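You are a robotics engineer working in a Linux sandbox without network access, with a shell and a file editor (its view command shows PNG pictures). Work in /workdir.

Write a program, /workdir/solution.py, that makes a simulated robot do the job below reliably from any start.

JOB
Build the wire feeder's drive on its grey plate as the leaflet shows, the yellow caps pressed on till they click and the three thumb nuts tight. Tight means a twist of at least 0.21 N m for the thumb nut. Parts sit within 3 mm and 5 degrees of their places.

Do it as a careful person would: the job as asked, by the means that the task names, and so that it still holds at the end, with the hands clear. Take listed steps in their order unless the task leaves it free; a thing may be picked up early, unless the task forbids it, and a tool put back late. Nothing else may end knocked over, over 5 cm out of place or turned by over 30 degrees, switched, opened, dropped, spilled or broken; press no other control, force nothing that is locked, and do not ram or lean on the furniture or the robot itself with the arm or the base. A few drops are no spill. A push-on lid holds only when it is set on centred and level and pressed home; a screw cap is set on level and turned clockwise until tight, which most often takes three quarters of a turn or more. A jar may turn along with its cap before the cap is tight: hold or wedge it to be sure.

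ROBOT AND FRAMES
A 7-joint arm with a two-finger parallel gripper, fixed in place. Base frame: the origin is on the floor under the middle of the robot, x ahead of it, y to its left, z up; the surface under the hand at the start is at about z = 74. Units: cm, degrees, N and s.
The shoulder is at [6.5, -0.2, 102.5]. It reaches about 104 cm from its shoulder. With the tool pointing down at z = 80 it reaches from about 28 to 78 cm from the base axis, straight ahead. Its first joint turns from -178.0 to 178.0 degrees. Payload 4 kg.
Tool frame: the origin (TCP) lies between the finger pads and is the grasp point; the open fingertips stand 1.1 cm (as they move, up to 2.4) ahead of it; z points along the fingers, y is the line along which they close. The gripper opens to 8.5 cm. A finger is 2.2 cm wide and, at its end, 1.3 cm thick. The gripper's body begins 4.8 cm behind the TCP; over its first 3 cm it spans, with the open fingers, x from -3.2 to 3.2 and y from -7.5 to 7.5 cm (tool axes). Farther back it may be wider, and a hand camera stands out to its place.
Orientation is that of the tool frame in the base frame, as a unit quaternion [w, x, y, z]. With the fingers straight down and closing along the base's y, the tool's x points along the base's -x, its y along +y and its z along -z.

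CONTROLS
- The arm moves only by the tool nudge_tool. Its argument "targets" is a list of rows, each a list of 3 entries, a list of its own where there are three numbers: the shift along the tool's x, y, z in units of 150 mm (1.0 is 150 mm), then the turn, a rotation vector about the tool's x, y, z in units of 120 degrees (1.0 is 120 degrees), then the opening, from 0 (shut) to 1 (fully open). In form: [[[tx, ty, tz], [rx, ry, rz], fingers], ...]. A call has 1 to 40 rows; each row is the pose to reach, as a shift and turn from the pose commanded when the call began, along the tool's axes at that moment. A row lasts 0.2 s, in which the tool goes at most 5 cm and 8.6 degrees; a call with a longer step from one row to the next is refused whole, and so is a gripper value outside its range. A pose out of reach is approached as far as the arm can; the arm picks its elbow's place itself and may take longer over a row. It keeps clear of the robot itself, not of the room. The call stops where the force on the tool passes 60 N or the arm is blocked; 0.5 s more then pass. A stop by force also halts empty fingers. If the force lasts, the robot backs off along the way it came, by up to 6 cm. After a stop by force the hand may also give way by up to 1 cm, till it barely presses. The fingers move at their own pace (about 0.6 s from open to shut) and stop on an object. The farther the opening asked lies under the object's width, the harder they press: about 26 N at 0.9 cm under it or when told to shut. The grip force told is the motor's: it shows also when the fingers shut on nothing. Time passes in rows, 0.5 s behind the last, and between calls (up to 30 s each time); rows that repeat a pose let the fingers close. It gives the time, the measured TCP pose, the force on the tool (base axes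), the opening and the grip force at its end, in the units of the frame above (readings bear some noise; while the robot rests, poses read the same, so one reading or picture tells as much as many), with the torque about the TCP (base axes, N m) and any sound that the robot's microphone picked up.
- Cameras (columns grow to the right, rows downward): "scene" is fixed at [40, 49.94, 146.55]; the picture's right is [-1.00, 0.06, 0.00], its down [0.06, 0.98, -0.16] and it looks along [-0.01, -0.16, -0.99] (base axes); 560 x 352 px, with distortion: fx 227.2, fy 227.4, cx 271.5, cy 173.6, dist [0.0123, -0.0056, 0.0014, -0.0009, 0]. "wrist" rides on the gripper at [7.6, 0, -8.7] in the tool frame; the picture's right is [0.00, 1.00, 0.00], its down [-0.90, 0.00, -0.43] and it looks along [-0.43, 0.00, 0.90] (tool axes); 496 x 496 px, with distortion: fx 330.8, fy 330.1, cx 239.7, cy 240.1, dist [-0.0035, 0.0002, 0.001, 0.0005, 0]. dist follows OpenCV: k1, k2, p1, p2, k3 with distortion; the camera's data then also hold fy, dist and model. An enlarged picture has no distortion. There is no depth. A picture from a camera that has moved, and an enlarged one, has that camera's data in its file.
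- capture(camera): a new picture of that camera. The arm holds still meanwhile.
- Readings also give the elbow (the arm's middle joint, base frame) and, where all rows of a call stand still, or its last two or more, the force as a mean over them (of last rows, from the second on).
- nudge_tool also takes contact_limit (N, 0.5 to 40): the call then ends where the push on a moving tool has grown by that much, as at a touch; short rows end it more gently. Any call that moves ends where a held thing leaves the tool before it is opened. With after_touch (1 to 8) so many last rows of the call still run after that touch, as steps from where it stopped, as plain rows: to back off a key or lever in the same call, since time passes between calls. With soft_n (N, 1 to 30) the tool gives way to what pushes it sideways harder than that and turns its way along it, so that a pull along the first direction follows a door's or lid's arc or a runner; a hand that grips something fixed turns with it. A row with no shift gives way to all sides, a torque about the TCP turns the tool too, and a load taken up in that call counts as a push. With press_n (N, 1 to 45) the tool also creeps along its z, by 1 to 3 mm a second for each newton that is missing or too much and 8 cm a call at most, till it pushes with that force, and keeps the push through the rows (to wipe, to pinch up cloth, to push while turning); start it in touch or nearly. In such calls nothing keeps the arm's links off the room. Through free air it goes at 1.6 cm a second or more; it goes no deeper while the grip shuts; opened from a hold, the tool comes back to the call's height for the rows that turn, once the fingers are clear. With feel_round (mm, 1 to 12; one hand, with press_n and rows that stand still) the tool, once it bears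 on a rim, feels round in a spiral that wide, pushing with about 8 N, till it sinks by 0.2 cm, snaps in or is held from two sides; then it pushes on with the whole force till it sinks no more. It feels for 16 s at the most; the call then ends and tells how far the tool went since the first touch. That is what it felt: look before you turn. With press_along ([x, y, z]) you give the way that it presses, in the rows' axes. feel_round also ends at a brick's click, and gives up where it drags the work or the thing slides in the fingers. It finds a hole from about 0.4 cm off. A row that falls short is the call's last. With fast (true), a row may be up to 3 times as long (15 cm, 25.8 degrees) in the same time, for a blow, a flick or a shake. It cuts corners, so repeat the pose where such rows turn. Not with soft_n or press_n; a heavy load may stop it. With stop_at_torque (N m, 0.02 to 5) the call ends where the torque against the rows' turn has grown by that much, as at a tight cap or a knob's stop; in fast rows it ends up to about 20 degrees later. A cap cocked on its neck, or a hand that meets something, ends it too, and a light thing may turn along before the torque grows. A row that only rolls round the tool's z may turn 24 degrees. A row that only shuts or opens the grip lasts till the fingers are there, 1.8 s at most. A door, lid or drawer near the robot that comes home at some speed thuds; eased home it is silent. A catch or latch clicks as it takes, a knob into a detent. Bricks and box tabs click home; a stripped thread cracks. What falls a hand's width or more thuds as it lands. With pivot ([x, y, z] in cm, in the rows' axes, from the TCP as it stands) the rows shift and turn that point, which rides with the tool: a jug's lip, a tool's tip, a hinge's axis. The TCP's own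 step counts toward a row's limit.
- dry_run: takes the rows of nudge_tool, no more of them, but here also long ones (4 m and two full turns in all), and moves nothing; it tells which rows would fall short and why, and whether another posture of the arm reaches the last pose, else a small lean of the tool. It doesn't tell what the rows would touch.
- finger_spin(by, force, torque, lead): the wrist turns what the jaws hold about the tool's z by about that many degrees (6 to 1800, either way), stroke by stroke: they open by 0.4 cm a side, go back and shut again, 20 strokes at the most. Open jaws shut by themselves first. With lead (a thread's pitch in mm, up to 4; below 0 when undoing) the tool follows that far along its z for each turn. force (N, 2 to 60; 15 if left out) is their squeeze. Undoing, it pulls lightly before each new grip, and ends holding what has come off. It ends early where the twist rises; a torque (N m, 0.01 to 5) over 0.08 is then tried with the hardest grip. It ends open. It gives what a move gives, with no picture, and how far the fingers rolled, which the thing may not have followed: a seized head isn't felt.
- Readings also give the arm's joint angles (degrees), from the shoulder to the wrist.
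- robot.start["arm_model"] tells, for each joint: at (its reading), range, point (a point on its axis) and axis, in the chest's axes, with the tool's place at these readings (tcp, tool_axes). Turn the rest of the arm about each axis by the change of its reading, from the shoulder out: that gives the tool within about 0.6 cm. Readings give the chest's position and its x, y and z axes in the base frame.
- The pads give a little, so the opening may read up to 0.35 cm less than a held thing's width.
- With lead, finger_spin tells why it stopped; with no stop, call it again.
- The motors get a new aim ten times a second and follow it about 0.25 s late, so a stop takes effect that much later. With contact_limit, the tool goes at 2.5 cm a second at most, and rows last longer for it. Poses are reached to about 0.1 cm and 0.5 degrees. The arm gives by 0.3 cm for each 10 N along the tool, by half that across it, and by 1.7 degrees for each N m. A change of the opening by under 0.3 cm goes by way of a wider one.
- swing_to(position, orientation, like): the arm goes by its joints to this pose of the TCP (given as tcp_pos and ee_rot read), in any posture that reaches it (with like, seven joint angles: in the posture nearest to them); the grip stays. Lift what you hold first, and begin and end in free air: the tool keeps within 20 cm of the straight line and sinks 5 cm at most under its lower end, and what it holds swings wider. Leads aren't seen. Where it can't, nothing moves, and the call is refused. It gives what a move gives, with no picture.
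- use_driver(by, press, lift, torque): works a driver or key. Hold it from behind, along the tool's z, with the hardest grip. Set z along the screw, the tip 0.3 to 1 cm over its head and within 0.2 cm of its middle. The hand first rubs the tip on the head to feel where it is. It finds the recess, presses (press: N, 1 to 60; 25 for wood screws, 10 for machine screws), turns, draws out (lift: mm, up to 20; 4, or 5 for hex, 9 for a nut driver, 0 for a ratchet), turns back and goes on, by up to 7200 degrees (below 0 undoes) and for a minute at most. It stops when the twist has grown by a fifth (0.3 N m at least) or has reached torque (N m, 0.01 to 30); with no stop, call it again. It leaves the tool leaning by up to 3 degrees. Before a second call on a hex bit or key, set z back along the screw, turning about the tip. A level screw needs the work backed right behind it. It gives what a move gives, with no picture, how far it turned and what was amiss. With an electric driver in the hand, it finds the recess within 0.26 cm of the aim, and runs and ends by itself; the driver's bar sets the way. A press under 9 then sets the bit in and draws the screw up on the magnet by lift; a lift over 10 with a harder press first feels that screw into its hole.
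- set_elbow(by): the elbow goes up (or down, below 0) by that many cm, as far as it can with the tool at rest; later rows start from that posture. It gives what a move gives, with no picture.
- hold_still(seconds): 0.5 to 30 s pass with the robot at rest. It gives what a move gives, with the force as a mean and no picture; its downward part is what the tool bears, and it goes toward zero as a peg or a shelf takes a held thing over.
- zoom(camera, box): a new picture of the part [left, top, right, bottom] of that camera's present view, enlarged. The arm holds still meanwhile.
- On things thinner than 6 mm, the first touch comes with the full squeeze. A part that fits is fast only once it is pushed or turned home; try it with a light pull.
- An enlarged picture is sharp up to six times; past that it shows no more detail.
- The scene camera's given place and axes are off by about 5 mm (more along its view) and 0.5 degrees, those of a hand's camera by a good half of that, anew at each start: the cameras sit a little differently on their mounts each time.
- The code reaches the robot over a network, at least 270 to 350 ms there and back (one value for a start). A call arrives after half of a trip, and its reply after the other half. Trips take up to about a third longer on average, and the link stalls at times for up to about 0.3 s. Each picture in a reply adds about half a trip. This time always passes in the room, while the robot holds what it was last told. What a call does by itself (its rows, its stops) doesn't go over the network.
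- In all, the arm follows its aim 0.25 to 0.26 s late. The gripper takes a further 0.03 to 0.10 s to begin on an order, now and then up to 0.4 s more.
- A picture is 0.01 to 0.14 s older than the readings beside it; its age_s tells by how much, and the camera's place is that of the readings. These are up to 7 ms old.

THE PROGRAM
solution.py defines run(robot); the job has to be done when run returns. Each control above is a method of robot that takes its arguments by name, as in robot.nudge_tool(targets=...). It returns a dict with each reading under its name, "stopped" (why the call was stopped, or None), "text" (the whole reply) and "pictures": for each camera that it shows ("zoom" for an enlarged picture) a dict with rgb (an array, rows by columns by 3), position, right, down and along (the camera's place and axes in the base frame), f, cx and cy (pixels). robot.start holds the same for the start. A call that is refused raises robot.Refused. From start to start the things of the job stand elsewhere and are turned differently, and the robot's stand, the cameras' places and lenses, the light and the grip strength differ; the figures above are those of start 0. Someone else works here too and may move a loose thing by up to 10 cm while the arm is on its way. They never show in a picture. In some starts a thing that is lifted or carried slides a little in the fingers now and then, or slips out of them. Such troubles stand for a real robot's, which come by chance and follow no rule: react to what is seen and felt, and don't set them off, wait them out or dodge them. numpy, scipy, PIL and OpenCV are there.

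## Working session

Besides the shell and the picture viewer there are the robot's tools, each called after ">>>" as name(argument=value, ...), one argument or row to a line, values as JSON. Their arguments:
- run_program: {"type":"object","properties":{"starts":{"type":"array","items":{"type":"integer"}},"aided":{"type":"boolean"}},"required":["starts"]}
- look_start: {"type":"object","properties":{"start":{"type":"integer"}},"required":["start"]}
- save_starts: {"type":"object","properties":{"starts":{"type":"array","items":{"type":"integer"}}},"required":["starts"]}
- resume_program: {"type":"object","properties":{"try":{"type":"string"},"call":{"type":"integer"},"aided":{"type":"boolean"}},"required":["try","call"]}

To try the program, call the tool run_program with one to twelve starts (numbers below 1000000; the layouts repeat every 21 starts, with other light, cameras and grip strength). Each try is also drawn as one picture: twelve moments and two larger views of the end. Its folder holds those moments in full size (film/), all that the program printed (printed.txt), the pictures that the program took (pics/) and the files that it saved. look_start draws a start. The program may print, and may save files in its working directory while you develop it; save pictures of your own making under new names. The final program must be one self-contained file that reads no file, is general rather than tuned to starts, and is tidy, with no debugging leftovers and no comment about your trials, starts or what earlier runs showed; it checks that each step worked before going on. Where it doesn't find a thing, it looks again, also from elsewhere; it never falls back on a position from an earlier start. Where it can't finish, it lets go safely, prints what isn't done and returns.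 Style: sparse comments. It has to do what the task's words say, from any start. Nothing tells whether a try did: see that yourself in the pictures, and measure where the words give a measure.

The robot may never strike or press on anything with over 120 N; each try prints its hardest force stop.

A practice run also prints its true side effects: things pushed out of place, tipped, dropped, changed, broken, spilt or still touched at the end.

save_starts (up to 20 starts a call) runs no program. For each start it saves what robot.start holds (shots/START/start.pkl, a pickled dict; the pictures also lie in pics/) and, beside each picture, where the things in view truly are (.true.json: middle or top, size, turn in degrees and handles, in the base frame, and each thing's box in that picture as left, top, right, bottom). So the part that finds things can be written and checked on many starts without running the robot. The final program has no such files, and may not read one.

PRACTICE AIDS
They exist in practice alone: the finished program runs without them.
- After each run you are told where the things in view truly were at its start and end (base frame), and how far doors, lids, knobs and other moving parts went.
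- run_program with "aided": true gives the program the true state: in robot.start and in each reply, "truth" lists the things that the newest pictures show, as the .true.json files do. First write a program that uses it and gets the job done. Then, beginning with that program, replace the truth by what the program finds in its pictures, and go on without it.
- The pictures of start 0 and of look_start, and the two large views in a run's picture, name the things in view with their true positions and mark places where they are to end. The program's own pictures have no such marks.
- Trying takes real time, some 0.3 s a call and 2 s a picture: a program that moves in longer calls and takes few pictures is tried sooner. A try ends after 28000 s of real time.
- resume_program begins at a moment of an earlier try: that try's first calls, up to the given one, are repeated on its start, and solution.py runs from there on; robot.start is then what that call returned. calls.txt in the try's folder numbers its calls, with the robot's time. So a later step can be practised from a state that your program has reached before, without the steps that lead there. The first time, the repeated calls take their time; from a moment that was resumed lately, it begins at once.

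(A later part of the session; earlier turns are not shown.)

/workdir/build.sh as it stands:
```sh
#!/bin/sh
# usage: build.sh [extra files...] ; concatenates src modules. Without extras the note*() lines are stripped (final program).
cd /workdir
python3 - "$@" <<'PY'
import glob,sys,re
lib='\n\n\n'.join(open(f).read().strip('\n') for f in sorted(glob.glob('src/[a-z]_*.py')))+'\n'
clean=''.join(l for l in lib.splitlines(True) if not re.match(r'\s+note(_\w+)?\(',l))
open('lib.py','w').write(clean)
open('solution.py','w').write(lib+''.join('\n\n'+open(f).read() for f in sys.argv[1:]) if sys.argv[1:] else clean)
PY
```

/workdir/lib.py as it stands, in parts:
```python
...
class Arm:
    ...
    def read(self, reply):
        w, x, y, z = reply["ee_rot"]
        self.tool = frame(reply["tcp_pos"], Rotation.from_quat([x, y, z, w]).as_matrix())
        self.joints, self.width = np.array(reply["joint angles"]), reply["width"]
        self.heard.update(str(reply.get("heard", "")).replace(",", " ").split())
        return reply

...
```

```bash
cd /workdir && cat src/a_geom.py src/b_models.py
```

```text
import math
from contextlib import suppress
from dataclasses import dataclass, replace
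from functools import cached_property, lru_cache
from itertools import chain, islice, takewhile

import cv2
import numpy as np
from scipy.spatial import ConvexHull
from scipy.spatial.transform import Rotation

X, Y, Z = np.eye(3)


# ---------------------------------------------------------------- poses (4 x 4, cm and degrees)

def pose(at=(0, 0, 0), turn=(0, 0, 0)):
    T = np.eye(4)
    T[:3, :3] = Rotation.from_rotvec(turn, degrees=True).as_matrix()
    T[:3, 3] = at
    return T


def flat(x, y, z, yaw=0.0):
    return pose((x, y, z), (0, 0, yaw))


def frame(at, axes):
    T = np.eye(4)
    T[:3, :3] = Rotation.from_matrix(axes).as_matrix()
    T[:3, 3] = at
    return T


def inv(T):
    return np.linalg.inv(T)


def apply(T, points):
    return np.asarray(points) @ T[:3, :3].T + T[:3, 3]


def turn_of(T):
    return Rotation.from_matrix(T[:3, :3]).as_rotvec(degrees=True)


def heading(v):
    return math.degrees(math.atan2(v[1], v[0]))


def wrap(angle, period=360.0):
    return (angle + period / 2) % period - period / 2


def norm(v):
    return float(np.linalg.norm(v))


def unit(v):
    return np.asarray(v) / (np.linalg.norm(v, axis=-1, keepdims=True) + 1e-12)


def between(a, b):
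    return math.degrees(math.acos(np.clip(unit(a) @ unit(b), -1, 1)))


def turn_between(a, b):
    axis = np.cross(a, b)
    return (unit(axis) if norm(axis) > 1e-6 else X) * between(a, b)


def shifted(T, by):
    return pose(by) @ T


def backed(T, by):
    return T @ pose((0, 0, -by))


def blend(A, B, share):
    step = inv(A) @ B
    return A @ pose(step[:3, 3] * share, turn_of(step) * share)


def tool_axes(yaw, lean=0.0):
    """Fingers down with the camera's side toward yaw; lean tips the fingers toward that side."""
    return flat(0, 0, 0, yaw) @ pose(turn=(0, -lean, 0)) @ np.diag([1.0, -1, -1, 1])


# ---------------------------------------------------------------- shapes

class Shape:
    """Convex solids, with sample points on their sharp edges and the cones that give round outlines."""

    def __init__(self, spacing=0.2):
        self.spacing = spacing
        self.solids, self.planes, self.cones = [], [], []
        self.points, self.tangents = np.zeros((0, 3)), np.zeros((0, 3))

    def _steps(self, length):
        n = max(1, round(length / self.spacing))
        return (np.arange(n)[:, None] + 0.5) / n

    def _add(self, points, tangents):
        self.points = np.vstack([self.points, points])
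        self.tangents = np.vstack([self.tangents, np.broadcast_to(tangents, points.shape)])

    @staticmethod
    def _spokes(axis, n):
        u = unit(np.cross(axis, X if abs(axis[0]) < 0.9 else Y))
        a = np.arange(n)[:, None] * 2 * np.pi / n
        return u * np.cos(a) + np.cross(axis, u) * np.sin(a)

    def solid(self, corners):
        self.solids.append(np.array(corners, float))
        self.planes.append(np.unique(ConvexHull(corners).equations.round(5), axis=0))
        return self

    def line(self, a, b):
        a, b = np.array(a, float), np.array(b, float)
        self._add(a + (b - a) * self._steps(norm(b - a)), unit(b - a))
        return self

    def loop(self, outline, z):
        for a, b in zip(outline, outline[1:] + outline[:1]):
            self.line((*a, z), (*b, z))
        return self

    def ring(self, centre, radius, axis=Z, count=None):
        spokes = self._spokes(axis, count or max(12, round(2 * np.pi * radius / self.spacing)))
        self._add(centre + radius * spokes, np.cross(axis, spokes))
        return self

    def prism(self, outline, z0, z1, edges=True):
        if edges:
            self.loop(outline, z0).loop(outline, z1)
            for p in outline:
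                self.line((*p, z0), (*p, z1))
        return self.solid([(*p, z) for p in outline for z in (z0, z1)])

    def box(self, x0, x1, y0, y1, z0, z1, edges=True):
        return self.prism(rectangle(x0, x1, y0, y1), z0, z1, edges)

    def turned(self, base, profile, rings=None, axis=Z, outline=True):
        """A convex body of revolution; profile holds (height, radius), rings which of them show as edges."""
        base, spokes = np.array(base, float), self._spokes(axis, 16)
        self.solid(np.vstack([base + h * axis + r * spokes for h, r in profile]))
        for k in range(len(profile)) if rings is None else rings:
            self.ring(base + profile[k][0] * axis, profile[k][1], axis)
        for (h0, r0), (h1, r1) in zip(profile, profile[1:]):
            if outline and h1 - h0 > 0.25:
                self.cones.append((base + h0 * axis, axis, h1 - h0, r0, r1))
        return self

    def edges(self, eye):
        """Points and tangents of the edges and outlines that can be seen from eye."""
        points, tangents = [self.points], [self.tangents]
        for base, axis, length, r0, r1 in self.cones:
            v = eye - base
            out = v - (v @ axis) * axis
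            c = (r0 + (r1 - r0) / length * (v @ axis)) / (norm(out) + 1e-9)
            if abs(c) > 0.98:
                continue
            for side in (-1, 1):
                spoke = c * unit(out) + side * math.sqrt(1 - c * c) * np.cross(axis, unit(out))
                a, b = base + r0 * spoke, base + length * axis + r1 * spoke
                points.append(a + (b - a) * self._steps(length))
                tangents.append(np.broadcast_to(unit(b - a), points[-1].shape))
        points, tangents = np.vstack(points), np.vstack(tangents)
        seen = ~self.hides(points, eye)
        return points[seen], tangents[seen]

    def hides(self, points, eye, grow=-0.015):
        hidden = np.zeros(len(points), bool)
        for planes in self.planes:
            start = points @ planes[:, :3].T + planes[:, 3] - grow
            end = planes[:, :3] @ eye + planes[:, 3] - grow
            t = start / np.where(start == end, 1e-12, start - end)
            enter = np.where(start > 0, np.where(end > 0, 2, t), 0).max(1)
            leave = np.where((start <= 0) & (end > 0), t, 1).min(1)
            hidden |= enter < leave
        return hidden

    def distance(self, points):
        """A lower bound of the points' least distance to the shape, below zero inside it; at most 3."""
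        low, high = self.corners.min(0) - 3, self.corners.max(0) + 3
        points = points[((points > low) & (points < high)).all(1)]
        return min((points @ p[:, :3].T + p[:, 3]).max(1).min(initial=3.0) for p in self.planes)

    @cached_property
    def corners(self):
        return np.vstack(self.solids)

    @cached_property
    def skin(self):
        """Points all over the surface, closer together on small solids."""
        found = []
        for solid in self.solids:
            spacing = max(0.3, np.ptp(solid, axis=0).max() / 14)
            a, b = (m.ravel() / 16 for m in np.indices((17, 17)))
            weights = np.c_[a, b, 1 - a - b][a + b <= 1]
            points = np.vstack([solid, *(weights @ solid[ConvexHull(solid).simplices])])
            found.append(points[np.unique(np.round(points / spacing), axis=0, return_index=True)[1]])
        return np.vstack(found)

    @cached_property
    def middle(self):
        return (self.corners.min(0) + self.corners.max(0)) / 2

    @cached_property
    def radius(self):
        return np.linalg.norm(self.corners - self.middle, axis=1).max()

    @cached_property
    def centre_of_mass(self):
        volumes = [ConvexHull(solid).volume for solid in self.solids]
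        return np.average([solid.mean(0) for solid in self.solids], axis=0, weights=volumes)

    @cached_property
    def rests(self):
        """The directions that can point up when it lies on a table, the most upright first."""
        corners, found = self.corners - self.centre_of_mass, [Z]
        ups = -ConvexHull(corners).equations[:, :3]
        heights = -(corners @ ups.T).min(0)
        for k in np.argsort(heights):
            tipped = np.vstack([unit(ups[k] + 0.15 * self._spokes(ups[k], 12)), ups[ups @ ups[k] > 0.87]])
            if (corners @ tipped.T).min(0).max() < 1e-4 - heights[k] and all(between(ups[k], other) > 12 for other in found):
                found.append(ups[k])
        return np.array(sorted(found, key=lambda up: -up[2]))

    def lying(self, up):
        """Its pose on the level z = 0 with that direction up and its middle over the origin."""
        T = pose(turn=turn_between(up, Z))
        return shifted(T, -np.r_[apply(T, self.middle)[:2], apply(T, self.corners)[:, 2].min()])


def directions(n):
    """n directions spread evenly over the sphere."""
    z, a = 1 - (2 * np.arange(n) + 1) / n, 2.39996 * np.arange(n)
    return np.c_[np.sqrt(1 - z * z) * np.cos(a), np.sqrt(1 - z * z) * np.sin(a), z]


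def rectangle(x0, x1, y0, y1):
    return [(x0, y0), (x1, y0), (x1, y1), (x0, y1)]


def circle(centre, radius):
    return np.array([apply(flat(*centre, yaw), (radius, 0, 0)) for yaw in range(0, 360, 30)])
# ---------------------------------------------------------------- the kit

def gear_shape(disc, disc_top, hub, top, bore):
    shape = Shape().turned((0, 0, 0), [(0, disc), (disc_top, disc)], rings=[])
    shape.ring(0 * Z, disc - 0.08, count=29).ring(disc_top * Z, disc - 0.12, count=19)
    return shape.turned((0, 0, 0), [(disc_top, hub), (top, hub)]).ring(top * Z, bore).ring(0 * Z, bore)


def roll_shape(radius):
    shape = Shape().turned((0, 0, 0), [(0, radius - 0.11), (0.12, radius), (1.87, radius), (1.99, radius - 0.11)])
    for z, bore in ((0, 0.61), (0.08, 0.53), (1.91, 0.53), (1.99, 0.61)):
        shape.ring(z * Z, bore)
    return shape


def guide_shape(kind):
    shape = Shape().box(-0.88, 0.88, -0.78, 0.78, 0, 3.98)
    nose = [(0.88, 0.4), (1.6, 0.4), (2.6, 0.18)]
    if kind != "outlet":
        shape.turned(3 * Z, nose, [2], X)
    if kind != "inlet":
        shape.turned(3 * Z, nose, [2], -X)
    if kind == "inlet":
        shape.turned(3 * Z, [(0.88, 0.4), (1.4, 0.4)], [], -X).turned(3 * Z, [(1.4, 0.4), (2.4, 0.9)], [1], -X)
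    if kind == "outlet":
        shape.turned(3 * Z, [(1.0, 0.65), (1.6, 0.65)], [], X, outline=False)
        shape.turned(3 * Z, [(1.6, 0.4), (2.75, 0.4)], [1], X)
    return shape


def arm_shape(side):
    shape = Shape()
    for x0, x1, top in ((-1.1, 6.5, 1.8), (6.5, 7.5, 0.65), (7.5, 8.2, 1.8)):
        shape.box(*sorted((side * x0, side * x1)), -1, 1, 0, top)
    boss = [(-1.1, -1), (-1.1, -4.75), (-0.47, -5.4), (0.47, -5.4), (1.1, -4.75), (1.1, -1)]
    shape.prism([(side * 2.2 + x, y) for x, y in boss], 0, 1.8)
    axle = (side * 2.2, -4.3, 0)
    shape.turned(axle, [(1.8, 0.8), (1.97, 0.8)]).turned(axle, [(1.97, 0.5), (4.15, 0.5)])
    shape.turned(axle, [(4.15, 0.4), (4.8, 0.4), (5.0, 0.3)], [2])
    for z in (0, 1.8):
        shape.ring(z * Z, 0.55).ring(side * 4.6 * X + z * Z, 0.47)
    return shape


def cap_shape():
    return Shape(0.15).turned((0, 0, 0), [(0, 0.93), (1.05, 0.95), (1.35, 0.95), (1.62, 0.72)], [0, 1, 2]).ring(0 * Z, 0.5)


def nut_shape():
    shape = Shape(0.15).turned((0, 0, 0), [(0.3, 1.47), (1.95, 1.47), (2.13, 1.31)], [2])
    return shape.turned((0, 0, 0), [(0, 1.0), (0.3, 1.0)], [], outline=False).ring(0 * Z, 0.45)


def lever_shape():
    shape = Shape().turned((0, 0, 0), [(0, 0.89), (2.12, 0.89)]).ring(2.12 * Z, 0.44).ring(0 * Z, 0.44)
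    shape.turned(1.1 * Z, [(0.89, 0.33), (4.8, 0.33)], [], Y).turned(1.1 * Z, [(4.8, 0.7), (5.9, 0.7)], [0], Y)
    return shape.turned(1.1 * Z, [(5.9, 0.83), (6.2, 1.12), (8.5, 1.12), (8.8, 0.83)], [0, 3], Y)


def bridge_shape():
    shape = Shape().box(-3, 3, -1, 1, 0, 1.02)
    for x, radius in ((-1.8, 0.55), (0, 0.46), (1.8, 0.55)):
        shape.ring(x * X, radius).ring(x * X + 1.02 * Z, radius)
    return shape


def plate_shape():
    """The bare plate; its frame has the middle pocket at the origin and the labels toward -y."""
    shape = Shape(0.3).box(-11.5, 11.5, -6.55, 10.95, -1.5, 0, edges=False)
    shape.box(-11, 11, -6, 10.4, -PLATE_HEIGHT, -1.5, edges=False).box(-2.7, 2.7, 10, 12.4, -PLATE_HEIGHT, -1.2, edges=False)
    for x in (-8.3, 0, 8.3):
        shape.box(x - 1.235, x + 1.235, -1.135, 1.135, 0, 1.0).loop(rectangle(x - 0.93, x + 0.93, -0.83, 0.83), 1.0)
    pins = [(0, -3.55, 0.4, 0, 2.45), (0, 6.2, 0.4, 0, 4.23)]
    for side in (-1, 1):
        shape.box(side * 10 - 2.1, side * 10 + 2.1, -7.5, 12.0, -PLATE_HEIGHT, 0.7 - PLATE_HEIGHT, edges=False)
        shape.loop(rectangle(side * 9 - 2.01, side * 9 + 2.01, -5.655, -4.335), 0)
        shape.turned((side * 4, -2.05, 0), [(0, 0.5), (3.95, 0.5)], [])
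        pins += [(side * 4, -2.05, 0.4, 3.95, 5.32), (side * 1.8, 6.2, 0.5, 0, 2.57),
                 (side * 6.4, 6.2, 0.4, 0, 1.65), (side * 8.8, 2.8, 0.4, 0, 2.4)]
    for x, y, radius, foot, top in pins:
        shape.turned((x, y, 0), [(foot, radius), (top - 0.2, radius), (top, radius - 0.1)], [2])
    return shape


def finger_tip(opening):
    """How far the tips stand ahead of the TCP; the fingers ride on links, so they advance as they shut."""
    return math.sqrt(5.75 ** 2 - (opening / 2 - 0.57) ** 2) - 3.3


@lru_cache(None)
def hand_shape(opening):
    shape = Shape()
    y, tip = opening / 2, finger_tip(opening)
    crank = math.radians(40) - math.asin((y - 0.57) / 5.75)
    elbow = (3.06 + 3.2 * math.cos(crank - 0.12), -8.35 + 3.2 * math.sin(crank - 0.12))
    heel = [(y + 2.7, tip - 4.45), (y + 3.3, tip - 4.9), (y + 3.3, tip - 5.9), (y + 1.9, tip - 5.9)]
    pieces = [(1.1, [(y, tip), (y + 0.65, tip), (y + 1.3, tip - 0.65), (y + 1.3, tip - 3.8), (y, tip - 3.8)]),
              (0.9, rectangle(y + 1.3, y + 3.55, tip - 5.9, tip - 3.35)),
              (1.35, [(y, tip - 3.8), (y + 1.5, tip - 3.8), (y, tip - 5.1)] + heel),
              (1.35, heel + [(elbow[0] + 0.8, elbow[1] + 0.5), (elbow[0] + 0.8, elbow[1] - 0.8), (3.0, -9.3)]),
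              (1.95, [(y + 0.1, tip - 3.9), (y + 1.4, tip - 3.9), (2.2, -8.0), (0.7, -7.5)])]
    for side in (-1, 1):
        for half, outline in pieces:
            shape.solid([(x, side * y, z) for y, z in outline for x in (-half, half)])
    return shape.box(-3.2, 3.2, -4.3, 4.3, -9.4, -5.8)


def wrist_shape():
    shape = Shape().box(-5.5, 10, -1.6, 1.6, -12.5, -8.4).turned((0, 0, 0), [(-14, 4.3), (-7.5, 3.9)])
    return shape.turned((1.5, 0, 0), [(-32, 6.6), (-13.8, 6.6)])


class Pinch:
    """Where both pads can bear, as a value or a range for x, y and z: two flat faces, or the axis of a round part."""

    def __init__(self, width, *spans):
        self.width = width
        lengths = np.array([np.ptp(span) for span in spans])
        ticks = [np.linspace(np.min(span), np.max(span), 1 + math.ceil(length / 0.15)) for span, length in zip(spans, lengths)]
        self.patch = np.stack(np.meshgrid(*ticks), -1).reshape(-1, 3)
        self.size = max(1.0, lengths[lengths > 0].prod())
        across = np.eye(3)[lengths == 0]
        angles = np.radians(np.arange(0, 360, 180 if len(across) == 1 else 15))
        self.axes = np.outer(np.cos(angles), across[0]) + np.outer(np.sin(angles), across[-1])


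@dataclass(eq=False)
class Grasp:
    width: float
    hold: np.ndarray            # the tool's pose on the part
    opening: float = 0.0
    rest: np.ndarray = None     # the side up with which the part is then set down; None if it is fitted


@dataclass(eq=False)
class Kind:
    name: str
    shape: Shape
    tone: tuple     # log red/green, log blue/green and log green, less those of the table
    period: float   # the turn after which it looks the same again; 0 if it is round
    grasps: list    # those to fit it with
    pinches: list   # those to fetch it or turn it over with
    reversible: bool = False
    best_up: tuple = (0, 0, 1)  # the nearer to this its upper side, the sooner it can be stood upright

    @property
    def tolerance(self):
        return 0.17 + 0.35 * abs(self.tone[0]), 0.17 + 0.4 * abs(self.tone[1])

    @cached_property
    def sides(self):
        """The directions that may point up when it lies or leans anyhow, as far as they look different."""
        found = []
        for up in [*self.shape.rests, *directions(90)]:
            twins = [apply(flat(0, 0, 0, yaw), up) for yaw in np.arange(0, 360, self.period or 5)]
            if (up[2] > -0.1 or not self.reversible) and all(between(twin, other) > 14 for twin in twins for other in found):
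                found.append(up)
        return found


@dataclass(eq=False)
class Thing:
    kind: Kind
    T: np.ndarray

    @property
    def middle(self):
        return apply(self.T, self.kind.shape.middle)

    @property
    def up(self):
        return tuple(self.T[2, :3].round(2))

    @property
    def tilt(self):
        return between(self.T[:3, 2], Z)

    @property
    def bottom(self):
        return apply(self.T, self.kind.shape.corners)[:, 2].min()

    @property
    def standing(self):
        """Upright on the table, as the parts are laid out."""
        return self.tilt < 0.3 and self.bottom < TABLE_HEIGHT + 2

    @property
    def body(self):
        return self.kind.shape, self.T

    @property
    def overturned(self):
        return Thing(self.kind, self.T @ pose(2 * self.kind.shape.middle[2] * Z, (0, 180, 0)))


@dataclass(eq=False)
class Step:
    kind: Kind
    place: np.ndarray   # in the plate's frame
    depth: float        # how far it goes down its pin or pocket


def from_above(width, tips, headings=range(0, 360, 15), x=0.0, aside=0.0):
    """Grasps with the finger tips at that height on the part."""
    return [Grasp(width, flat(x, 0, tips + finger_tip(width)) @ tool_axes(yaw) @ pose((aside, 0, 0))) for yaw in headings]


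def disc_pinches(diameter, low, high, height):
    return [Pinch(diameter, 0, 0, (low, high)), Pinch(height, (-0.7, 0.7), (-0.7, 0.7), height / 2)]


def guide_kind(name, tone, period, left, right):
    pinches = [Pinch(1.56, (-0.8, 0.8), 0, (0.1, 3.9)), Pinch(right - left, (left + right) / 2, (-0.25, 0.25), (2.75, 3.25)),
               Pinch(3.98, (-0.8, 0.8), (-0.7, 0.7), 2.0)]
    return Kind(f"{name} guide", guide_shape(name), tone, period, from_above(1.56, 2.5, (0, 180)), pinches)


def arm_kind(colour, tone, side):
    pinches = [Pinch(2.0, (side * 3.4, side * 6.5), 0, (0, 1.8)), Pinch(2.0, (-1.1, 1.1), 0, (0, 1.8)),
               Pinch(2.2, side * 2.2, (-4.7, -1.1), (0, 1.8)), Pinch(1.0, side * 2.2, -4.3, (2.0, 4.1)),
               Pinch(1.8, (side * -1.1, side * 6.5), (-1, 1), 0.9), Pinch(1.8, (side * 1.1, side * 3.3), (-3.4, -1), 0.9)]
    return Kind(f"{colour} arm", arm_shape(side), tone, 360, from_above(2.0, 0.35, (0, 180), side * 4.8), pinches)


TABLE_HEIGHT, PLATE_HEIGHT = 74.0, 7.0
OPEN_EDGES, WALLS = (-63.0, -16.5), (62.5, 56.0)    # the bench's bounds in x and y of the plate's frame
STEEL, BRASS = (-0.19, 0.27, 0.0), (0.06, -0.59, -0.2)
LEAFLET = Shape().solid([(x, y, z) for x in (-21.2, 21.2) for y, z in ((0, 0), (0, 0.4), (15.2, 26.8), (16.5, 26.8), (19.3, 0))])
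PLATE, WRIST, TABLE = plate_shape(), wrist_shape(), Shape().box(-200, 200, -200, 200, -9, 0, edges=False)
KINDS = {kind.name: kind for kind in (
    Kind("gear", gear_shape(2.45, 1.3, 1.2, 1.98, 0.53), STEEL, 0, from_above(4.7, 0.3),
         disc_pinches(4.7, 0, 1.3, 1.98) + [Pinch(2.4, 0, 0, (1.3, 2.0))]),
    Kind("pinion", gear_shape(1.83, 1.25, 1.0, 2.48, 0.43), BRASS, 0, from_above(2.0, 1.5),
         disc_pinches(3.55, 0, 1.25, 2.48) + [Pinch(2.0, 0, 0, (1.25, 2.48))]),
    guide_kind("inlet", (-0.13, 0.2, 0.4), 360, -2.4, 2.6),
    guide_kind("centre", (-0.83, -0.16, -0.3), 180, -2.6, 2.6),
    guide_kind("outlet", BRASS, 360, -2.6, 2.75),
    Kind("drive roll", roll_shape(1.98), (-0.05, -0.41, 0.0), 0, from_above(4.0, 0.6), disc_pinches(4.0, 0.1, 1.9, 2.0), True),
    arm_kind("red", (0.82, 0.19, -0.7), -1),
    arm_kind("blue", (-0.49, 0.8, -0.4), 1),
    Kind("bridge", bridge_shape(), STEEL, 180, from_above(2.0, 0.25, (0, 180)),
         [Pinch(2.0, (-3, 3), 0, (0, 1)), Pinch(6.0, 0, (-1, 1), (0, 1)), Pinch(1.0, (-3, 3), (-1, 1), 0.5)], True),
    Kind("pressure roll", roll_shape(1.78).ring(Z, 1.79), (-0.23, 0.36, -1.2), 0, from_above(3.55, 0.9, aside=0.4),
         disc_pinches(3.55, 0.1, 1.9, 2.0), True),
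    Kind("cap", cap_shape(), (0.05, -0.95, 0.2), 0, from_above(1.9, 0.35), disc_pinches(1.9, 0, 1.35, 1.6)),
    Kind("lever", lever_shape(), (-0.19, 0.28, -0.45), 360,
         [grasp for tips in (0.9, 1.3) for side in (-1, 1)
          for grasp in from_above(1.8, tips, side * np.array([70, 80, 100, 110]), aside=0.4 * side)],
         [Pinch(2.2, 0, (6.2, 8.5), 1.1), Pinch(0.7, 0, (1.0, 4.7), 1.1), Pinch(1.8, 0, 0, (0, 2.1))], True, (0, -0.5, 1)),
    Kind("nut", nut_shape(), (-0.2, 0.31, -0.9), 0, from_above(2.9, 0.7), disc_pinches(2.9, 0.3, 1.95, 2.15)),
)}

STEPS = [Step(KINDS[name], flat(x, y, z), depth) for name, x, y, z, depth in (
    ("gear", -4, -2.05, 0, 5.3), ("gear", 4, -2.05, 0, 5.3), ("pinion", 0, -3.55, 0, 2.45),
    ("inlet guide", -8.3, 0, 0, 1.0), ("centre guide", 0, 0, 0, 1.0), ("outlet guide", 8.3, 0, 0, 1.0),
    ("drive roll", -4, -2.05, 2, 3.3), ("drive roll", 4, -2.05, 2, 3.3),
    ("red arm", -1.8, 6.2, 0, 2.55), ("blue arm", 1.8, 6.2, 0, 2.55), ("bridge", 0, 6.2, 1.8, 2.4),
    ("pressure roll", -4, 1.9, 2, 3.0), ("pressure roll", 4, 1.9, 2, 3.0),
    ("cap", -4, 1.9, 4, 1.0), ("cap", 4, 1.9, 4, 1.0),
    ("lever", -8.8, 2.8, 0, 2.4), ("lever", 8.8, 2.8, 0, 2.4),
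    ("nut", -4, -2.05, 4, 1.3), ("nut", 4, -2.05, 4, 1.3), ("nut", 0, 6.2, 2.8, 1.4),
)]
```

```bash
cd /workdir && cat src/c_vision.py; cat tmp/flip.py; cat tmp/dbg.py
```

```text
# ---------------------------------------------------------------- pictures

def given_pose(data):
    return frame(data["position"], np.stack([data["right"], data["down"], data["along"]], 1))


def grown(mask, by):
    size = 2 * abs(round(by)) + 1
    kernel = cv2.getStructuringElement(cv2.MORPH_ELLIPSE, (size, size))
    return (cv2.dilate if by > 0 else cv2.erode)(mask.astype(np.uint8), kernel) > 0


class Picture:
    def __init__(self, data, camera, tool=None, opening=None):
        self.rgb, self.camera, self.tool, self.opening = data["rgb"], camera, tool, opening
        self.K = np.array([[data["f"], 0, data["cx"]], [0, data["f"], data["cy"]], [0, 0, 1]])
        self.others = []    # (shape, pose) of what may hide a part, besides the hand
        self.smooth = cv2.GaussianBlur(np.sqrt(self.rgb.astype(np.float32) / 255), (0, 0), 0.9)

    @property
    def eye(self):
        return self.camera[:3, 3]

    @property
    def hand(self):
        return hand_shape(round(self.opening, 1)), self.tool

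    @property
    def covers(self):
        return [self.hand] + self.others

    @cached_property
    def tones(self):
        log = np.log(cv2.GaussianBlur(self.rgb.astype(np.float32), (0, 0), 0.9) + 4)
        return np.dstack([log[..., 0] - log[..., 1], log[..., 2] - log[..., 1], log[..., 1]])

    def density(self, point):
        """Pixels to the cm at that point."""
        return self.K[0, 0] / max(1.0, (point - self.eye) @ self.camera[:3, 2])

    def project(self, points):
        p = apply(inv(self.camera), points) @ self.K.T
        return p[..., :2] / np.maximum(p[..., 2:], 1e-3)

    def inside(self, uv, border=4):
        return ((uv > border) & (uv < np.array(self.rgb.shape[1::-1]) - 1 - border)).all(-1)

    def locate(self, uv, z):
        """Where the rays through these pixels meet the level z."""
        rays = np.c_[uv, np.ones(len(uv))] @ (self.camera[:3, :3] @ inv(self.K)).T
        return self.eye + rays * ((z - self.eye[2]) / np.minimum(rays[:, 2:], -1e-3))

    def homography(self, T):
        """Takes the x-y plane of T to pixels."""
        return self.K @ (inv(self.camera) @ T)[:3, [0, 1, 3]]

    def from_above(self, image, T, half, density):
        """The image redrawn on the x-y plane of T, 2 * half wide, with density pixels to the cm."""
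        grid = np.array([[1 / density, 0, -half], [0, 1 / density, -half], [0, 0, 1]])
        size = (round(2 * half * density) + 1,) * 2
        return cv2.warpPerspective(image, self.homography(T) @ grid, size, flags=cv2.INTER_LINEAR | cv2.WARP_INVERSE_MAP)

    def silhouette(self, shape, T, grow=0, scale=1.0):
        """The pixels that the shape covers, grown by so many pixels."""
        mask = np.zeros(np.round(np.array(self.rgb.shape[:2]) * scale).astype(int), np.uint8)
        local, near = inv(self.camera) @ T, 2.5
        for solid in shape.solids:
            p = apply(local, solid)
            ahead, behind = p[p[:, 2] > near][:, None], p[p[:, 2] <= near]
            cuts = ahead + (behind - ahead) * (ahead[..., 2:] - near) / (ahead - behind)[..., 2:]
            p = np.vstack([ahead[:, 0], cuts.reshape(-1, 3)]) @ self.K.T
            if len(p):
                uv = (p[:, :2] / p[:, 2:] + 0.5) * scale - 0.5
                cv2.fillConvexPoly(mask, cv2.convexHull(np.round(uv * 8).astype(np.int32)), 1, shift=3)
        return grown(mask, grow)

    def covered(self, grow):
        return grown(np.any([self.silhouette(*cover) for cover in self.covers], axis=0), grow)

    def nearest_edges(self, uv, normals, spread):
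        """How far along each normal the likeliest edge lies, and how clear it is (0 to 1)."""
        reach = int(2.5 * spread + 2)
        steps = np.arange(-reach, reach + 0.1, 0.5)
        profile = 0
        for aside in (-1.5, 0, 1.5):
            at = uv[:, None] + normals[:, None] * steps[:, None] + aside * normals[:, None, ::-1] * (-1, 1)
            at = at.astype(np.float32)
            profile += cv2.remap(self.smooth, at[..., 0], at[..., 1], cv2.INTER_CUBIC, None, cv2.BORDER_REPLICATE) / 3
        slope = np.linalg.norm(profile[:, 2:] - profile[:, :-2], axis=2)
        before, here, after = slope[:, :-2], slope[:, 1:-1], slope[:, 2:]
        merit = np.sqrt(here) * np.exp(-0.5 * (steps[2:-2] / spread) ** 2) * (here >= before) * (here > after)
        best = np.arange(len(uv)), merit.argmax(1)
        found = merit[best] > 0
        bend = np.minimum(before[best] - 2 * here[best] + after[best], -1e-9)
        offset = steps[2:-2][best[1]] + 0.25 * (before[best] - after[best]) / bend
        return offset * found, np.clip((here[best] - 0.007) / 0.025, 0, 1) * found


def edge_terms(picture, shape, T, spread):
    """Pixel offsets of the shape's edges, their weights, and their slopes for a shift and turn in its own frame."""
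    points, tangents = shape.edges(apply(inv(T), picture.eye))
    seen = picture.inside(picture.project(apply(T, points)))
    for cover, place in picture.covers:
        seen &= ~cover.hides(apply(inv(place) @ T, points), apply(inv(place), picture.eye), 0.08)
    points, tangents = points[seen], tangents[seen]
    if len(points) < 5:
        return np.zeros(0), np.zeros(0), np.zeros((0, 6))
    local = inv(picture.camera) @ T
    p, uv = apply(local, points), picture.project(apply(T, points))
    along = picture.project(apply(T, points + 0.01 * tangents)) - uv
    usable = np.linalg.norm(along, axis=1) > 0.003 * picture.K[0, 0] / p[:, 2]
    normals = unit(along)[:, ::-1] * (-1, 1)
    offsets, weights = picture.nearest_edges(uv, normals, spread)
    slope = np.c_[normals, -(normals * p[:, :2]).sum(1) / p[:, 2]] * picture.K[0, 0] / p[:, 2:] @ local[:3, :3]
    return offsets[usable], weights[usable], np.c_[slope, np.radians(np.cross(points, slope))][usable]


def robust_step(offsets, weights, slopes, spread, stiffness, drift):
    step = np.zeros(slopes.shape[1])
    scale = 0.5 * spread
    for _ in range(4):
        w = weights / (scale ** 2 + (offsets - slopes @ step) ** 2)
        step = np.linalg.solve(slopes.T @ (slopes * w[:, None]) + stiffness, slopes.T @ (w * offsets) - stiffness @ drift)
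    return step


def fit(pictures, shape, guess, doubt, reach=0.35, axes=None):
    """Moves the shape's edges onto those in the pictures; returns its pose and the share of edges that match.

    doubt is how far the guess may be off: three shifts and three turns, along axes (the base's if none).
    """
    R = guess[:3, :3] if axes is None else axes.T @ guess[:3, :3]
    mix = np.kron(np.eye(2), R) / np.array(doubt, float)[:, None]
    T = guess
    for spread in np.geomspace(max(2.0, reach * pictures[0].density(guess[:3, 3])), 1.5, 10):
        offsets, weights, slopes = map(np.concatenate, zip(*(edge_terms(p, shape, T, spread) for p in pictures)))
        if len(offsets) < 10:
            return T, 0.0
        moved = inv(guess) @ T
        step = robust_step(offsets, weights, slopes, spread, mix.T @ mix, np.r_[moved[:3, 3], turn_of(moved)])
        T = T @ pose(step[:3], step[3:])
    return T, float(np.mean(weights * (np.abs(offsets - slopes @ step) < 1.5)))


def find_plate(picture, around, top):
    """Matches the plate's outline, pockets and labels; returns its rough pose and the match's score."""
    density, half = 3.0, 45.0
    x, y = np.meshgrid(np.arange(-42, 43) / density, np.arange(-27, 40) / density)
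    on_plate = (np.abs(x) < 11.5) & (y > -6.5) & (y < 10.7)
    marks = 1.0 * ((np.abs(np.abs(x) - 9) < 2) & (np.abs(y + 5) < 0.7))
    marks -= 1.3 * ((np.abs(wrap(x, 8.3)) < 1) & (np.abs(y) < 1))
    marks = cv2.GaussianBlur(marks.astype(np.float32), (0, 0), 1.0)[9:-9, 9:-9]
    log = np.log(cv2.GaussianBlur(picture.rgb.astype(np.float32), (0, 0), 0.8) + 6)
    channels = np.dstack([log[..., 1], np.clip(log[..., 2] - log[..., 0], -0.5, 0.5), np.ones_like(log[..., 0])])
    best = None, -1.0
    for yaw in range(0, 360, 2):
        T = flat(*around[:2], top, yaw)
        grey, blue, shown = cv2.split(picture.from_above(channels, T, half, density))
        outline = cv2.matchTemplate(blue, on_plate.astype(np.float32), cv2.TM_CCOEFF_NORMED)
        detail = cv2.matchTemplate(grey, marks, cv2.TM_CCOEFF_NORMED)[9:-9, 9:-9]
        whole = cv2.erode(shown, np.ones(x.shape), anchor=(0, 0))[:len(outline), :outline.shape[1]] > 0.99
        _, score, _, (u, v) = cv2.minMaxLoc((outline + detail) / 2 * whole)
        if score > best[1]:
            best = T @ pose(((u + 42) / density - half, (v + 27) / density - half, 0)), score
    return best


def fit_plate_and_mount(pictures, plate):
    """Fits the plate's pose and the hand camera's error on its mount together; also returns the match."""
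    cameras = [p.camera for p in pictures]
    guess, error = plate, np.eye(4)
    stiffness = np.diag(1 / np.array([1, 1, 1, 0.01, 0.01, 2] + [0.4] * 6) ** 2)
    for spread in np.geomspace(9, 1.2, 14):
        terms = []
        for picture, camera in zip(pictures, cameras):
            picture.camera = camera @ error
            offsets, weights, slopes = edge_terms(picture, PLATE, plate, spread)
            B = inv(plate) @ picture.camera
            R, lever = B[:3, :3], np.radians(np.cross(B[:3, 3], B[:3, :3].T).T)
            terms.append((offsets, weights, np.c_[slopes, -slopes @ np.block([[R, lever], [0 * R, R]])]))
        offsets, weights, slopes = map(np.concatenate, zip(*terms))
        moved = inv(guess) @ plate
        drift = np.r_[moved[:3, 3], turn_of(moved), error[:3, 3], turn_of(error)]
        step = robust_step(offsets, weights, slopes, spread, stiffness, drift)
        plate, error = plate @ pose(step[:3], step[3:6]), error @ pose(step[6:9], step[9:])
    return plate, error, float(np.mean(weights * (np.abs(offsets - slopes @ step) < 1.5)))


def likeness(tones, tone, tolerance):
    return np.exp(-0.5 * np.minimum((((tones - np.float32(tone)) / np.float32(tolerance)) ** 2).sum(-1), 30))


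def table_tones(picture, wood):
    """The picture's tones less those of the table, and how much each pixel looks like the table."""
    tones = picture.tones - np.float32([*wood, 0])
    wooden = likeness(tones[..., :2], 0, (0.09, 0.1))
    if (wooden > 0.7).any():
        tones[..., 2] -= np.median(tones[wooden > 0.7, 2])
    glare = (picture.rgb[..., 1] > 247) | (tones[..., 2] > 0.5)
    return tones, wooden * np.clip(2.5 * (tones[..., 2] + 1.0), 0, 1) * ~glare


def find_leaflet(picture, plate, wood):
    """Matches the leaflet's front edge behind the plate; returns its pose and the match's score."""
    density, half = 2.0, 50.0
    x, y = np.meshgrid(np.arange(-50, 51) / density, np.arange(-8, 9) / density)
    pattern = np.float32(np.where(np.abs(x) < 21.2, np.sign(y), -1.0 * (y < 2)))
    tones, wooden = table_tones(picture, wood)
    evidence = likeness(tones, (-0.13, 0.17, 0.5), (0.1, 0.1, 0.7)) - wooden
    best = None, -1.0
    for yaw in range(-40, 41):
        T = plate @ flat(0, 30, -PLATE_HEIGHT, yaw)
        scores = cv2.matchTemplate(picture.from_above(evidence, T, half, density), pattern, cv2.TM_CCORR)
        _, score, _, (u, v) = cv2.minMaxLoc(scores / np.abs(pattern).sum())
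        if score > best[1]:
            best = T @ pose(((u + 50) / density - half, (v + 8) / density - half, 0)), score
    return best


def blobs(mask, least):
    """The mask's connected patches of at least so many pixels, the largest first."""
    count, labels, stats, _ = cv2.connectedComponentsWithStats(mask.astype(np.uint8))
    areas = stats[:, cv2.CC_STAT_AREA]
    return [labels == k for k in sorted(range(1, count), key=lambda k: -areas[k]) if areas[k] >= least]


def filled(mask, bridging):
    """The mask with its holes and its gaps of up to twice so many pixels closed."""
    mask = np.uint8(grown(mask, bridging))
    cv2.drawContours(mask, cv2.findContours(mask, cv2.RETR_EXTERNAL, cv2.CHAIN_APPROX_SIMPLE)[0], -1, 1, cv2.FILLED)
    return grown(mask, -bridging)


def table_mask(wooden):
    """The outline of the table top, with all that stands on it."""
    patches = blobs(grown(wooden > 0.6, -2), 1500)
    mask = np.zeros(wooden.shape, np.uint8)
    if patches:
        cv2.fillConvexPoly(mask, cv2.convexHull(cv2.findNonZero(np.any(patches, axis=0).astype(np.uint8))), 1)
    return mask > 0


def evidence_for(kind, tones, wooden):
    """From 1 where a pixel has the kind's colour to -1 where it shows the table."""
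    return likeness(tones, kind.tone, (*kind.tolerance, 1.1)) * (1 - wooden) - wooden


def changes(before, now, plate):
    """The pixels that show a new colour or edge, in two pictures of the plate from much the same place."""
    warp, size = now.homography(plate) @ inv(before.homography(plate)), now.rgb.shape[1::-1]
    old, new, kernel = cv2.warpPerspective(before.tones, warp, size, borderMode=cv2.BORDER_REPLICATE), now.tones, np.ones((5, 5))
    old += np.median((new - old)[now.silhouette(PLATE, plate)], axis=0)
    old_slope, new_slope = (np.hypot(*np.gradient(tones[..., 2])) for tones in (old, new))
    differs = (new > cv2.dilate(old, kernel) + 0.08) | (new < cv2.erode(old, kernel) - (0.08, 0.08, 0.5))
    return differs.any(-1) | (new_slope > 1.3 * cv2.dilate(old_slope, kernel) + 0.025)


def outline_guesses(picture, kind, sides, evidence, around):
    """For each side and turn of the kind, its best place near a point of the ground: (area explained, part)."""
    scale = min(1.0, 8 / picture.density(around))
    density = picture.density(around) * scale
    evidence = cv2.resize(evidence, None, fx=scale, fy=scale, interpolation=cv2.INTER_AREA)
    centre = picture.project(around + Z) * scale
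    v, u = np.indices(evidence.shape)
    if evidence[np.hypot(u - centre[0], v - centre[1]) < 1.2 * density].max(initial=0) < 0.5:
        return
    reach = round((0.6 * kind.shape.radius + 1) * density)
    evidence = np.pad(evidence, reach)
    within = np.hypot(*(np.indices((2 * reach + 1,) * 2) - reach)) <= reach
    for up in sides:
        lying = kind.shape.lying(up)
        for yaw in np.arange(0, kind.period or 1 if abs(up[2]) > 0.99 else 360, 10 if up[2] > 0.99 else 15):
            T = flat(*around, yaw) @ lying
            pattern = picture.silhouette(kind.shape, T, 0, scale)
            left, top, wide, high = cv2.boundingRect(pattern.astype(np.uint8))
            if wide:
                sums = cv2.matchTemplate(evidence[top:top + high + 2 * reach, left:left + wide + 2 * reach],
                                         np.float32(pattern[top:top + high, left:left + wide]), cv2.TM_CCORR)
                _, score, _, peak = cv2.minMaxLoc(sums * within)
                a, b = picture.locate((centre + [(0, 0), np.array(peak) - reach]) / scale, around[2] + 1)
                yield score, Thing(kind, shifted(T, b - a))


def alike(one, other, within=15):
    """Whether two parts are of one kind and turned much the same."""
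    turn = inv(one.T) @ other.T
    return (one.kind is other.kind and between(turn[:3, 2], Z) < within
            and abs(wrap(heading(turn[:3, 0]), one.kind.period or 1)) < within)


def best_few(guesses, count):
    """The best of the (score, part) pairs that differ from each other."""
    guesses, found = sorted(guesses, key=lambda guess: -guess[0]), []
    for _, thing in takewhile(lambda guess: guess[0] > 0.7 * guesses[0][0] and len(found) < count, guesses):
        if not any(alike(thing, other) for other in found):
            found.append(thing)
    return found


def refit(pictures, thing, tilt=3.0, height=0.1):
    """Corrects the pose of a loose part, whose tilt and height may be so far off; returns the match."""
    if thing.standing:
        doubt = (0.3, 0.3, 0.0003, 0.01, 0.01, 6 if thing.kind.period else 0.01)
    else:
        doubt = (0.4, 0.4, height, tilt, tilt, 8)
    thing.T, match = fit(pictures, thing.kind.shape, thing.T, doubt)
    return match


def shows_bore(picture, thing):
    """Whether the middle of a standing part's top is much darker than the rest of it."""
    top = thing.middle + (thing.middle[2] - thing.bottom) * Z
    u, v = picture.project([circle(top, 0.15), circle(top, 0.72)]).T.astype(np.float32)
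    middle, rest = np.median(cv2.remap(picture.tones[..., 2], u, v, cv2.INTER_LINEAR, None, cv2.BORDER_REPLICATE), axis=0)
    return rest - middle > 0.45


def raised(thing, picture, by):
    """The part, moved up along the line of sight."""
    ray = picture.eye - thing.middle
    return Thing(thing.kind, shifted(thing.T, ray * by / ray[2]))


def merit_of(picture, thing, evidence, match):
    """How much of the picture a part explains."""
    shape = thing.kind.shape
    area = evidence[picture.silhouette(*thing.body)].sum() / picture.density(thing.middle) ** 2
    length = len(shape.edges(apply(inv(thing.T), picture.eye))[0]) * shape.spacing
    return area * (1 + match) + 0.3 * length * (match - 0.5)


def identify(picture, around, wood, fallen, known):
    """The part that best explains what lies near a point of the table, or None. Fallen kinds may lie any way up."""
    tones, wooden = table_tones(picture, wood)
    free = table_mask(wooden) & ~picture.covered(2)
    for thing in known:
        free &= ~picture.silhouette(*thing.body, 2)
    evidence = {kind: evidence_for(kind, tones, wooden) * free for kind in KINDS.values()}
    guesses = best_few([guess for kind in evidence for guess in outline_guesses(picture, kind, [Z], evidence[kind], around)], 6)
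    for kind in fallen:
        guesses += best_few(outline_guesses(picture, kind, kind.sides[1:], evidence[kind], around), 30)
    best = 0.0, None
    for thing in guesses:
        if not thing.standing:
            refit([picture], thing, tilt=15, height=0.5)
            if thing.tilt < 20:
                continue
            thing = raised(thing, picture, around[2] - thing.bottom)
        match = refit([picture], thing)
        shown = picture.silhouette(*thing.body)
        rim = grown(shown, 0.3 * picture.density(around)) & ~shown & free
        merit = merit_of(picture, thing, evidence[thing.kind], match) * (1 if thing.standing else 0.9)
        if merit > best[0] and evidence[thing.kind][shown].mean() > 0.3:
            if match > (0.45 if wooden[rim].sum() > 0.45 * rim.sum() else 0.75):
                best = merit, thing
    return best[1]


def identify_on_plate(pictures, around, kind, changed, wood, likely):
    """A part that has fallen on the plate where the first picture has changed, or None. The likely poses are tried too."""
    top = pictures[0]
    like = likeness(table_tones(top, wood)[0], kind.tone, (*kind.tolerance, 0.6))
    evidence = np.float32(np.where(changed, 1.4 * like - 0.4, -0.6))
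    guesses = best_few(outline_guesses(top, kind, kind.sides, evidence, around), 30)
    things = [raised(guess, top, lift) for guess in guesses for lift in (0, 1.5, 3, 4.5)] + [Thing(kind, T) for T in likely]

    def merit(thing):
        match = refit(pictures, thing, tilt=15, height=1.0)
        return match * merit_of(top, thing, evidence, match) * (match > 0.5)

    best = max(sorted(things, key=merit)[-8:], key=merit, default=None)
    return best if best and merit(best) > 0 else None
def _flip(robot):
    f, scene = Fitter(robot), robot.start["pictures"]["scene"]
    cell, arm = f.cell, f.arm
    cell.set_up(Picture(scene, given_pose(scene)))
    cell.search(lambda: all(map(f.complete, KINDS.values())))
    note_survey(cell)
    def nearest(kind, thing):
        return min(f.find(kind), key=lambda t: norm(t.middle - thing.middle))
    for name in ("cap", "nut", "pinion", "gear"):
        kind = KINDS[name]
        kind.best_up = (0, 0, -1); turning_grasps.cache_clear()
        thing = f.find(kind)[0]
        note("=== FLIP", name)
        phase = 0
        for _ in range(16):
            try:
                if arm.held: f.put_aside()
                thing = nearest(kind, thing)
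                if phase == 0 and thing.tilt > 150:
                    phase = 1; kind.best_up = (0, 0, 1); turning_grasps.cache_clear()
                    cell.fallen.add(kind)
                    cell.loose.remove(thing); thing = Thing(kind, flat(*cell.below(thing.middle))); cell.add(thing)
                    note("=== NOW UPSIDE DOWN", thing.middle)
                if phase == 0:
                    grasp = f.plan.moving_grasp(thing)
                    if grasp is None: note("no grasp"); break
                else:
                    thing, grasp = f.plan.choose([thing])
                if not f.approach(thing, grasp): continue
                LOG[-1].update(tag=(name, phase, 'look'))
                f.pick(thing, grasp)
                if grasp.rest is None:
                    note("=== TAKEN AS UPRIGHT"); f.set_down(Z); break
                f.set_down(grasp.rest); thing = cell.loose[-1]
            except Dropped as e:
                note("DROPPED", e); f.near = cell.below(arm.tool[:3, 3]); cell.fallen.add(kind); arm.move(shifted(arm.aim, 6 * Z))
            except Setback as e:
                note("SETBACK", e)
        kind.best_up = (0, 0, 1); turning_grasps.cache_clear()
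_run = _flip
import pickle, time, os
np.set_printoptions(precision=3, suppress=True, linewidth=200)
LOG = []
DEBUG = open('debug.txt', 'w')
def note(*w): print(*w, file=DEBUG, flush=True)
class Spy:
    def __init__(s, r): s.r = r; s.start = r.start; s.Refused = r.Refused; s.n = 0; s.truth = []; s.t = 0; s.seen = {}
    def __getattr__(s, n):
        def f(**k):
            r = getattr(s.r, n)(**k); s.n += 1; s.t = r.get('time', s.t)
            if r.get('truth'):
                s.truth = r['truth']
                for t in s.truth:
                    key = (t['name'], round(t['centre'][0] / 2), round(t['centre'][1] / 2))
                    s.seen.pop(key, None); s.seen[key] = dict(name=t['name'], centre=t['centre'], yaw=t.get('yaw'), tilt=t.get('tilt'), t=s.t)
            if n == 'dry_run':
                if 'short' in r['text']: note('   dry', r['text'][r['text'].find('(row'):][:130])
            elif n != 'zoom':
                o = {a: (np.round(b, 2).tolist() if a != 'targets' else len(b)) for a, b in k.items()}
                note(f'   [{s.n} {s.t}] {n}', o, 'tcp', r['tcp_pos'], 'F', r['ft_force'], 'w', r['width'], 'q', np.round(r['joint angles']).astype(int).tolist(), 'STOP ' + str(r['stopped']).split('; the comm')[0] if r['stopped'] else '', {a: b for a, b in r.items() if a not in ('stopped', 'time', 'tcp_pos', 'ee_rot', 'ft_force', 'width', 'finger_force', 'joint angles', 'elbow', 'chest position', 'chest axes', 'pictures', 'text', 'truth', 'moment', "joints allow a turn about the tool's z of", 'mean force') and 'stopped in' not in a} or '')
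            return r
        return f
_look = Arm.look
def look(self, points=None):
    p = _look(self, points)
    LOG.append(dict(n=self.robot.n, png=cv2.imencode('.png', p.rgb)[1], K=p.K, camera=p.camera, tool=p.tool, opening=p.opening, aim=self.aim, truth=self.robot.truth))
    p.log = LOG[-1]
    return p
Arm.look = look

def note_picture(p, **k): p.log.update(k)
def note_error():
    import traceback; note('ERROR', traceback.format_exc()[-700:])
def note_survey(c):
    c.first = [(t.kind.name, t.T) for t in c.loose]; note('survey', len(c.loose), c.plate[:3, 3], turn_of(c.plate))
CELLS = []
_init = Cell.__init__
def init(self, arm): _init(self, arm); CELLS.append(self)
Cell.__init__ = init
_examine = Cell.examine
def examine(self, point):
    t = _examine(self, point)
    LOG[-1].update(point=point, fallen=[k.name for k in self.fallen], nfit=len(self.fitted))
    if t: LOG[-1].update(kind=t.kind.name, T=t.T, seen=True)
    if hasattr(self, 'first') or not t: note('examine', self.arm.robot.n, point, t and (t.kind.name, round(t.tilt)))
    return t
Cell.examine = examine
_iop = identify_on_plate
def identify_on_plate(pictures, around, kind, changed, *rest):
    t = _iop(pictures, around, kind, changed, *rest)
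    pictures[0].log.update(onplate=dict(around=around, kind=kind.name, changed=np.packbits(changed), n=len(pictures), nfit=len(CELLS[0].fitted), ref=CELLS[0].reference.log['n']))
    for p in pictures:
        if t: p.log.update(kind=kind.name, T=t.T)
    return t
def dump(c, robot):
    pickle.dump(dict(log=LOG, plate=c.plate, leaflet=c.leaflet, wood=c.wood, first=getattr(c, 'first', None), loose=[(t.kind.name, t.T) for t in c.loose], start={k: v for k, v in robot.start.items() if k != 'pictures'}), open('log.pkl', 'wb'))
_run = run
def run(robot):
    robot = Spy(robot)
    try: _run(robot)
    finally: dump(CELLS[0], robot)
```

```bash
cd /workdir && ls runs | grep -E '^02[456]' ; sed -i 's/for name in ("cap", "nut", "pinion", "gear"):/for name in ("cap", "nut"):/' tmp/flip.py && ./build.sh tmp/dbg.py tmp/flip.py && python3 -c "import ast;ast.parse(open('solution.py').read())"; python3 -m pyflakes lib.py 2>&1 | head
```

```text
024_start3
024_start6
025_start13
025_start6
026_start10
026_start28
026_start6
python3.13: No module named pyflakes
```

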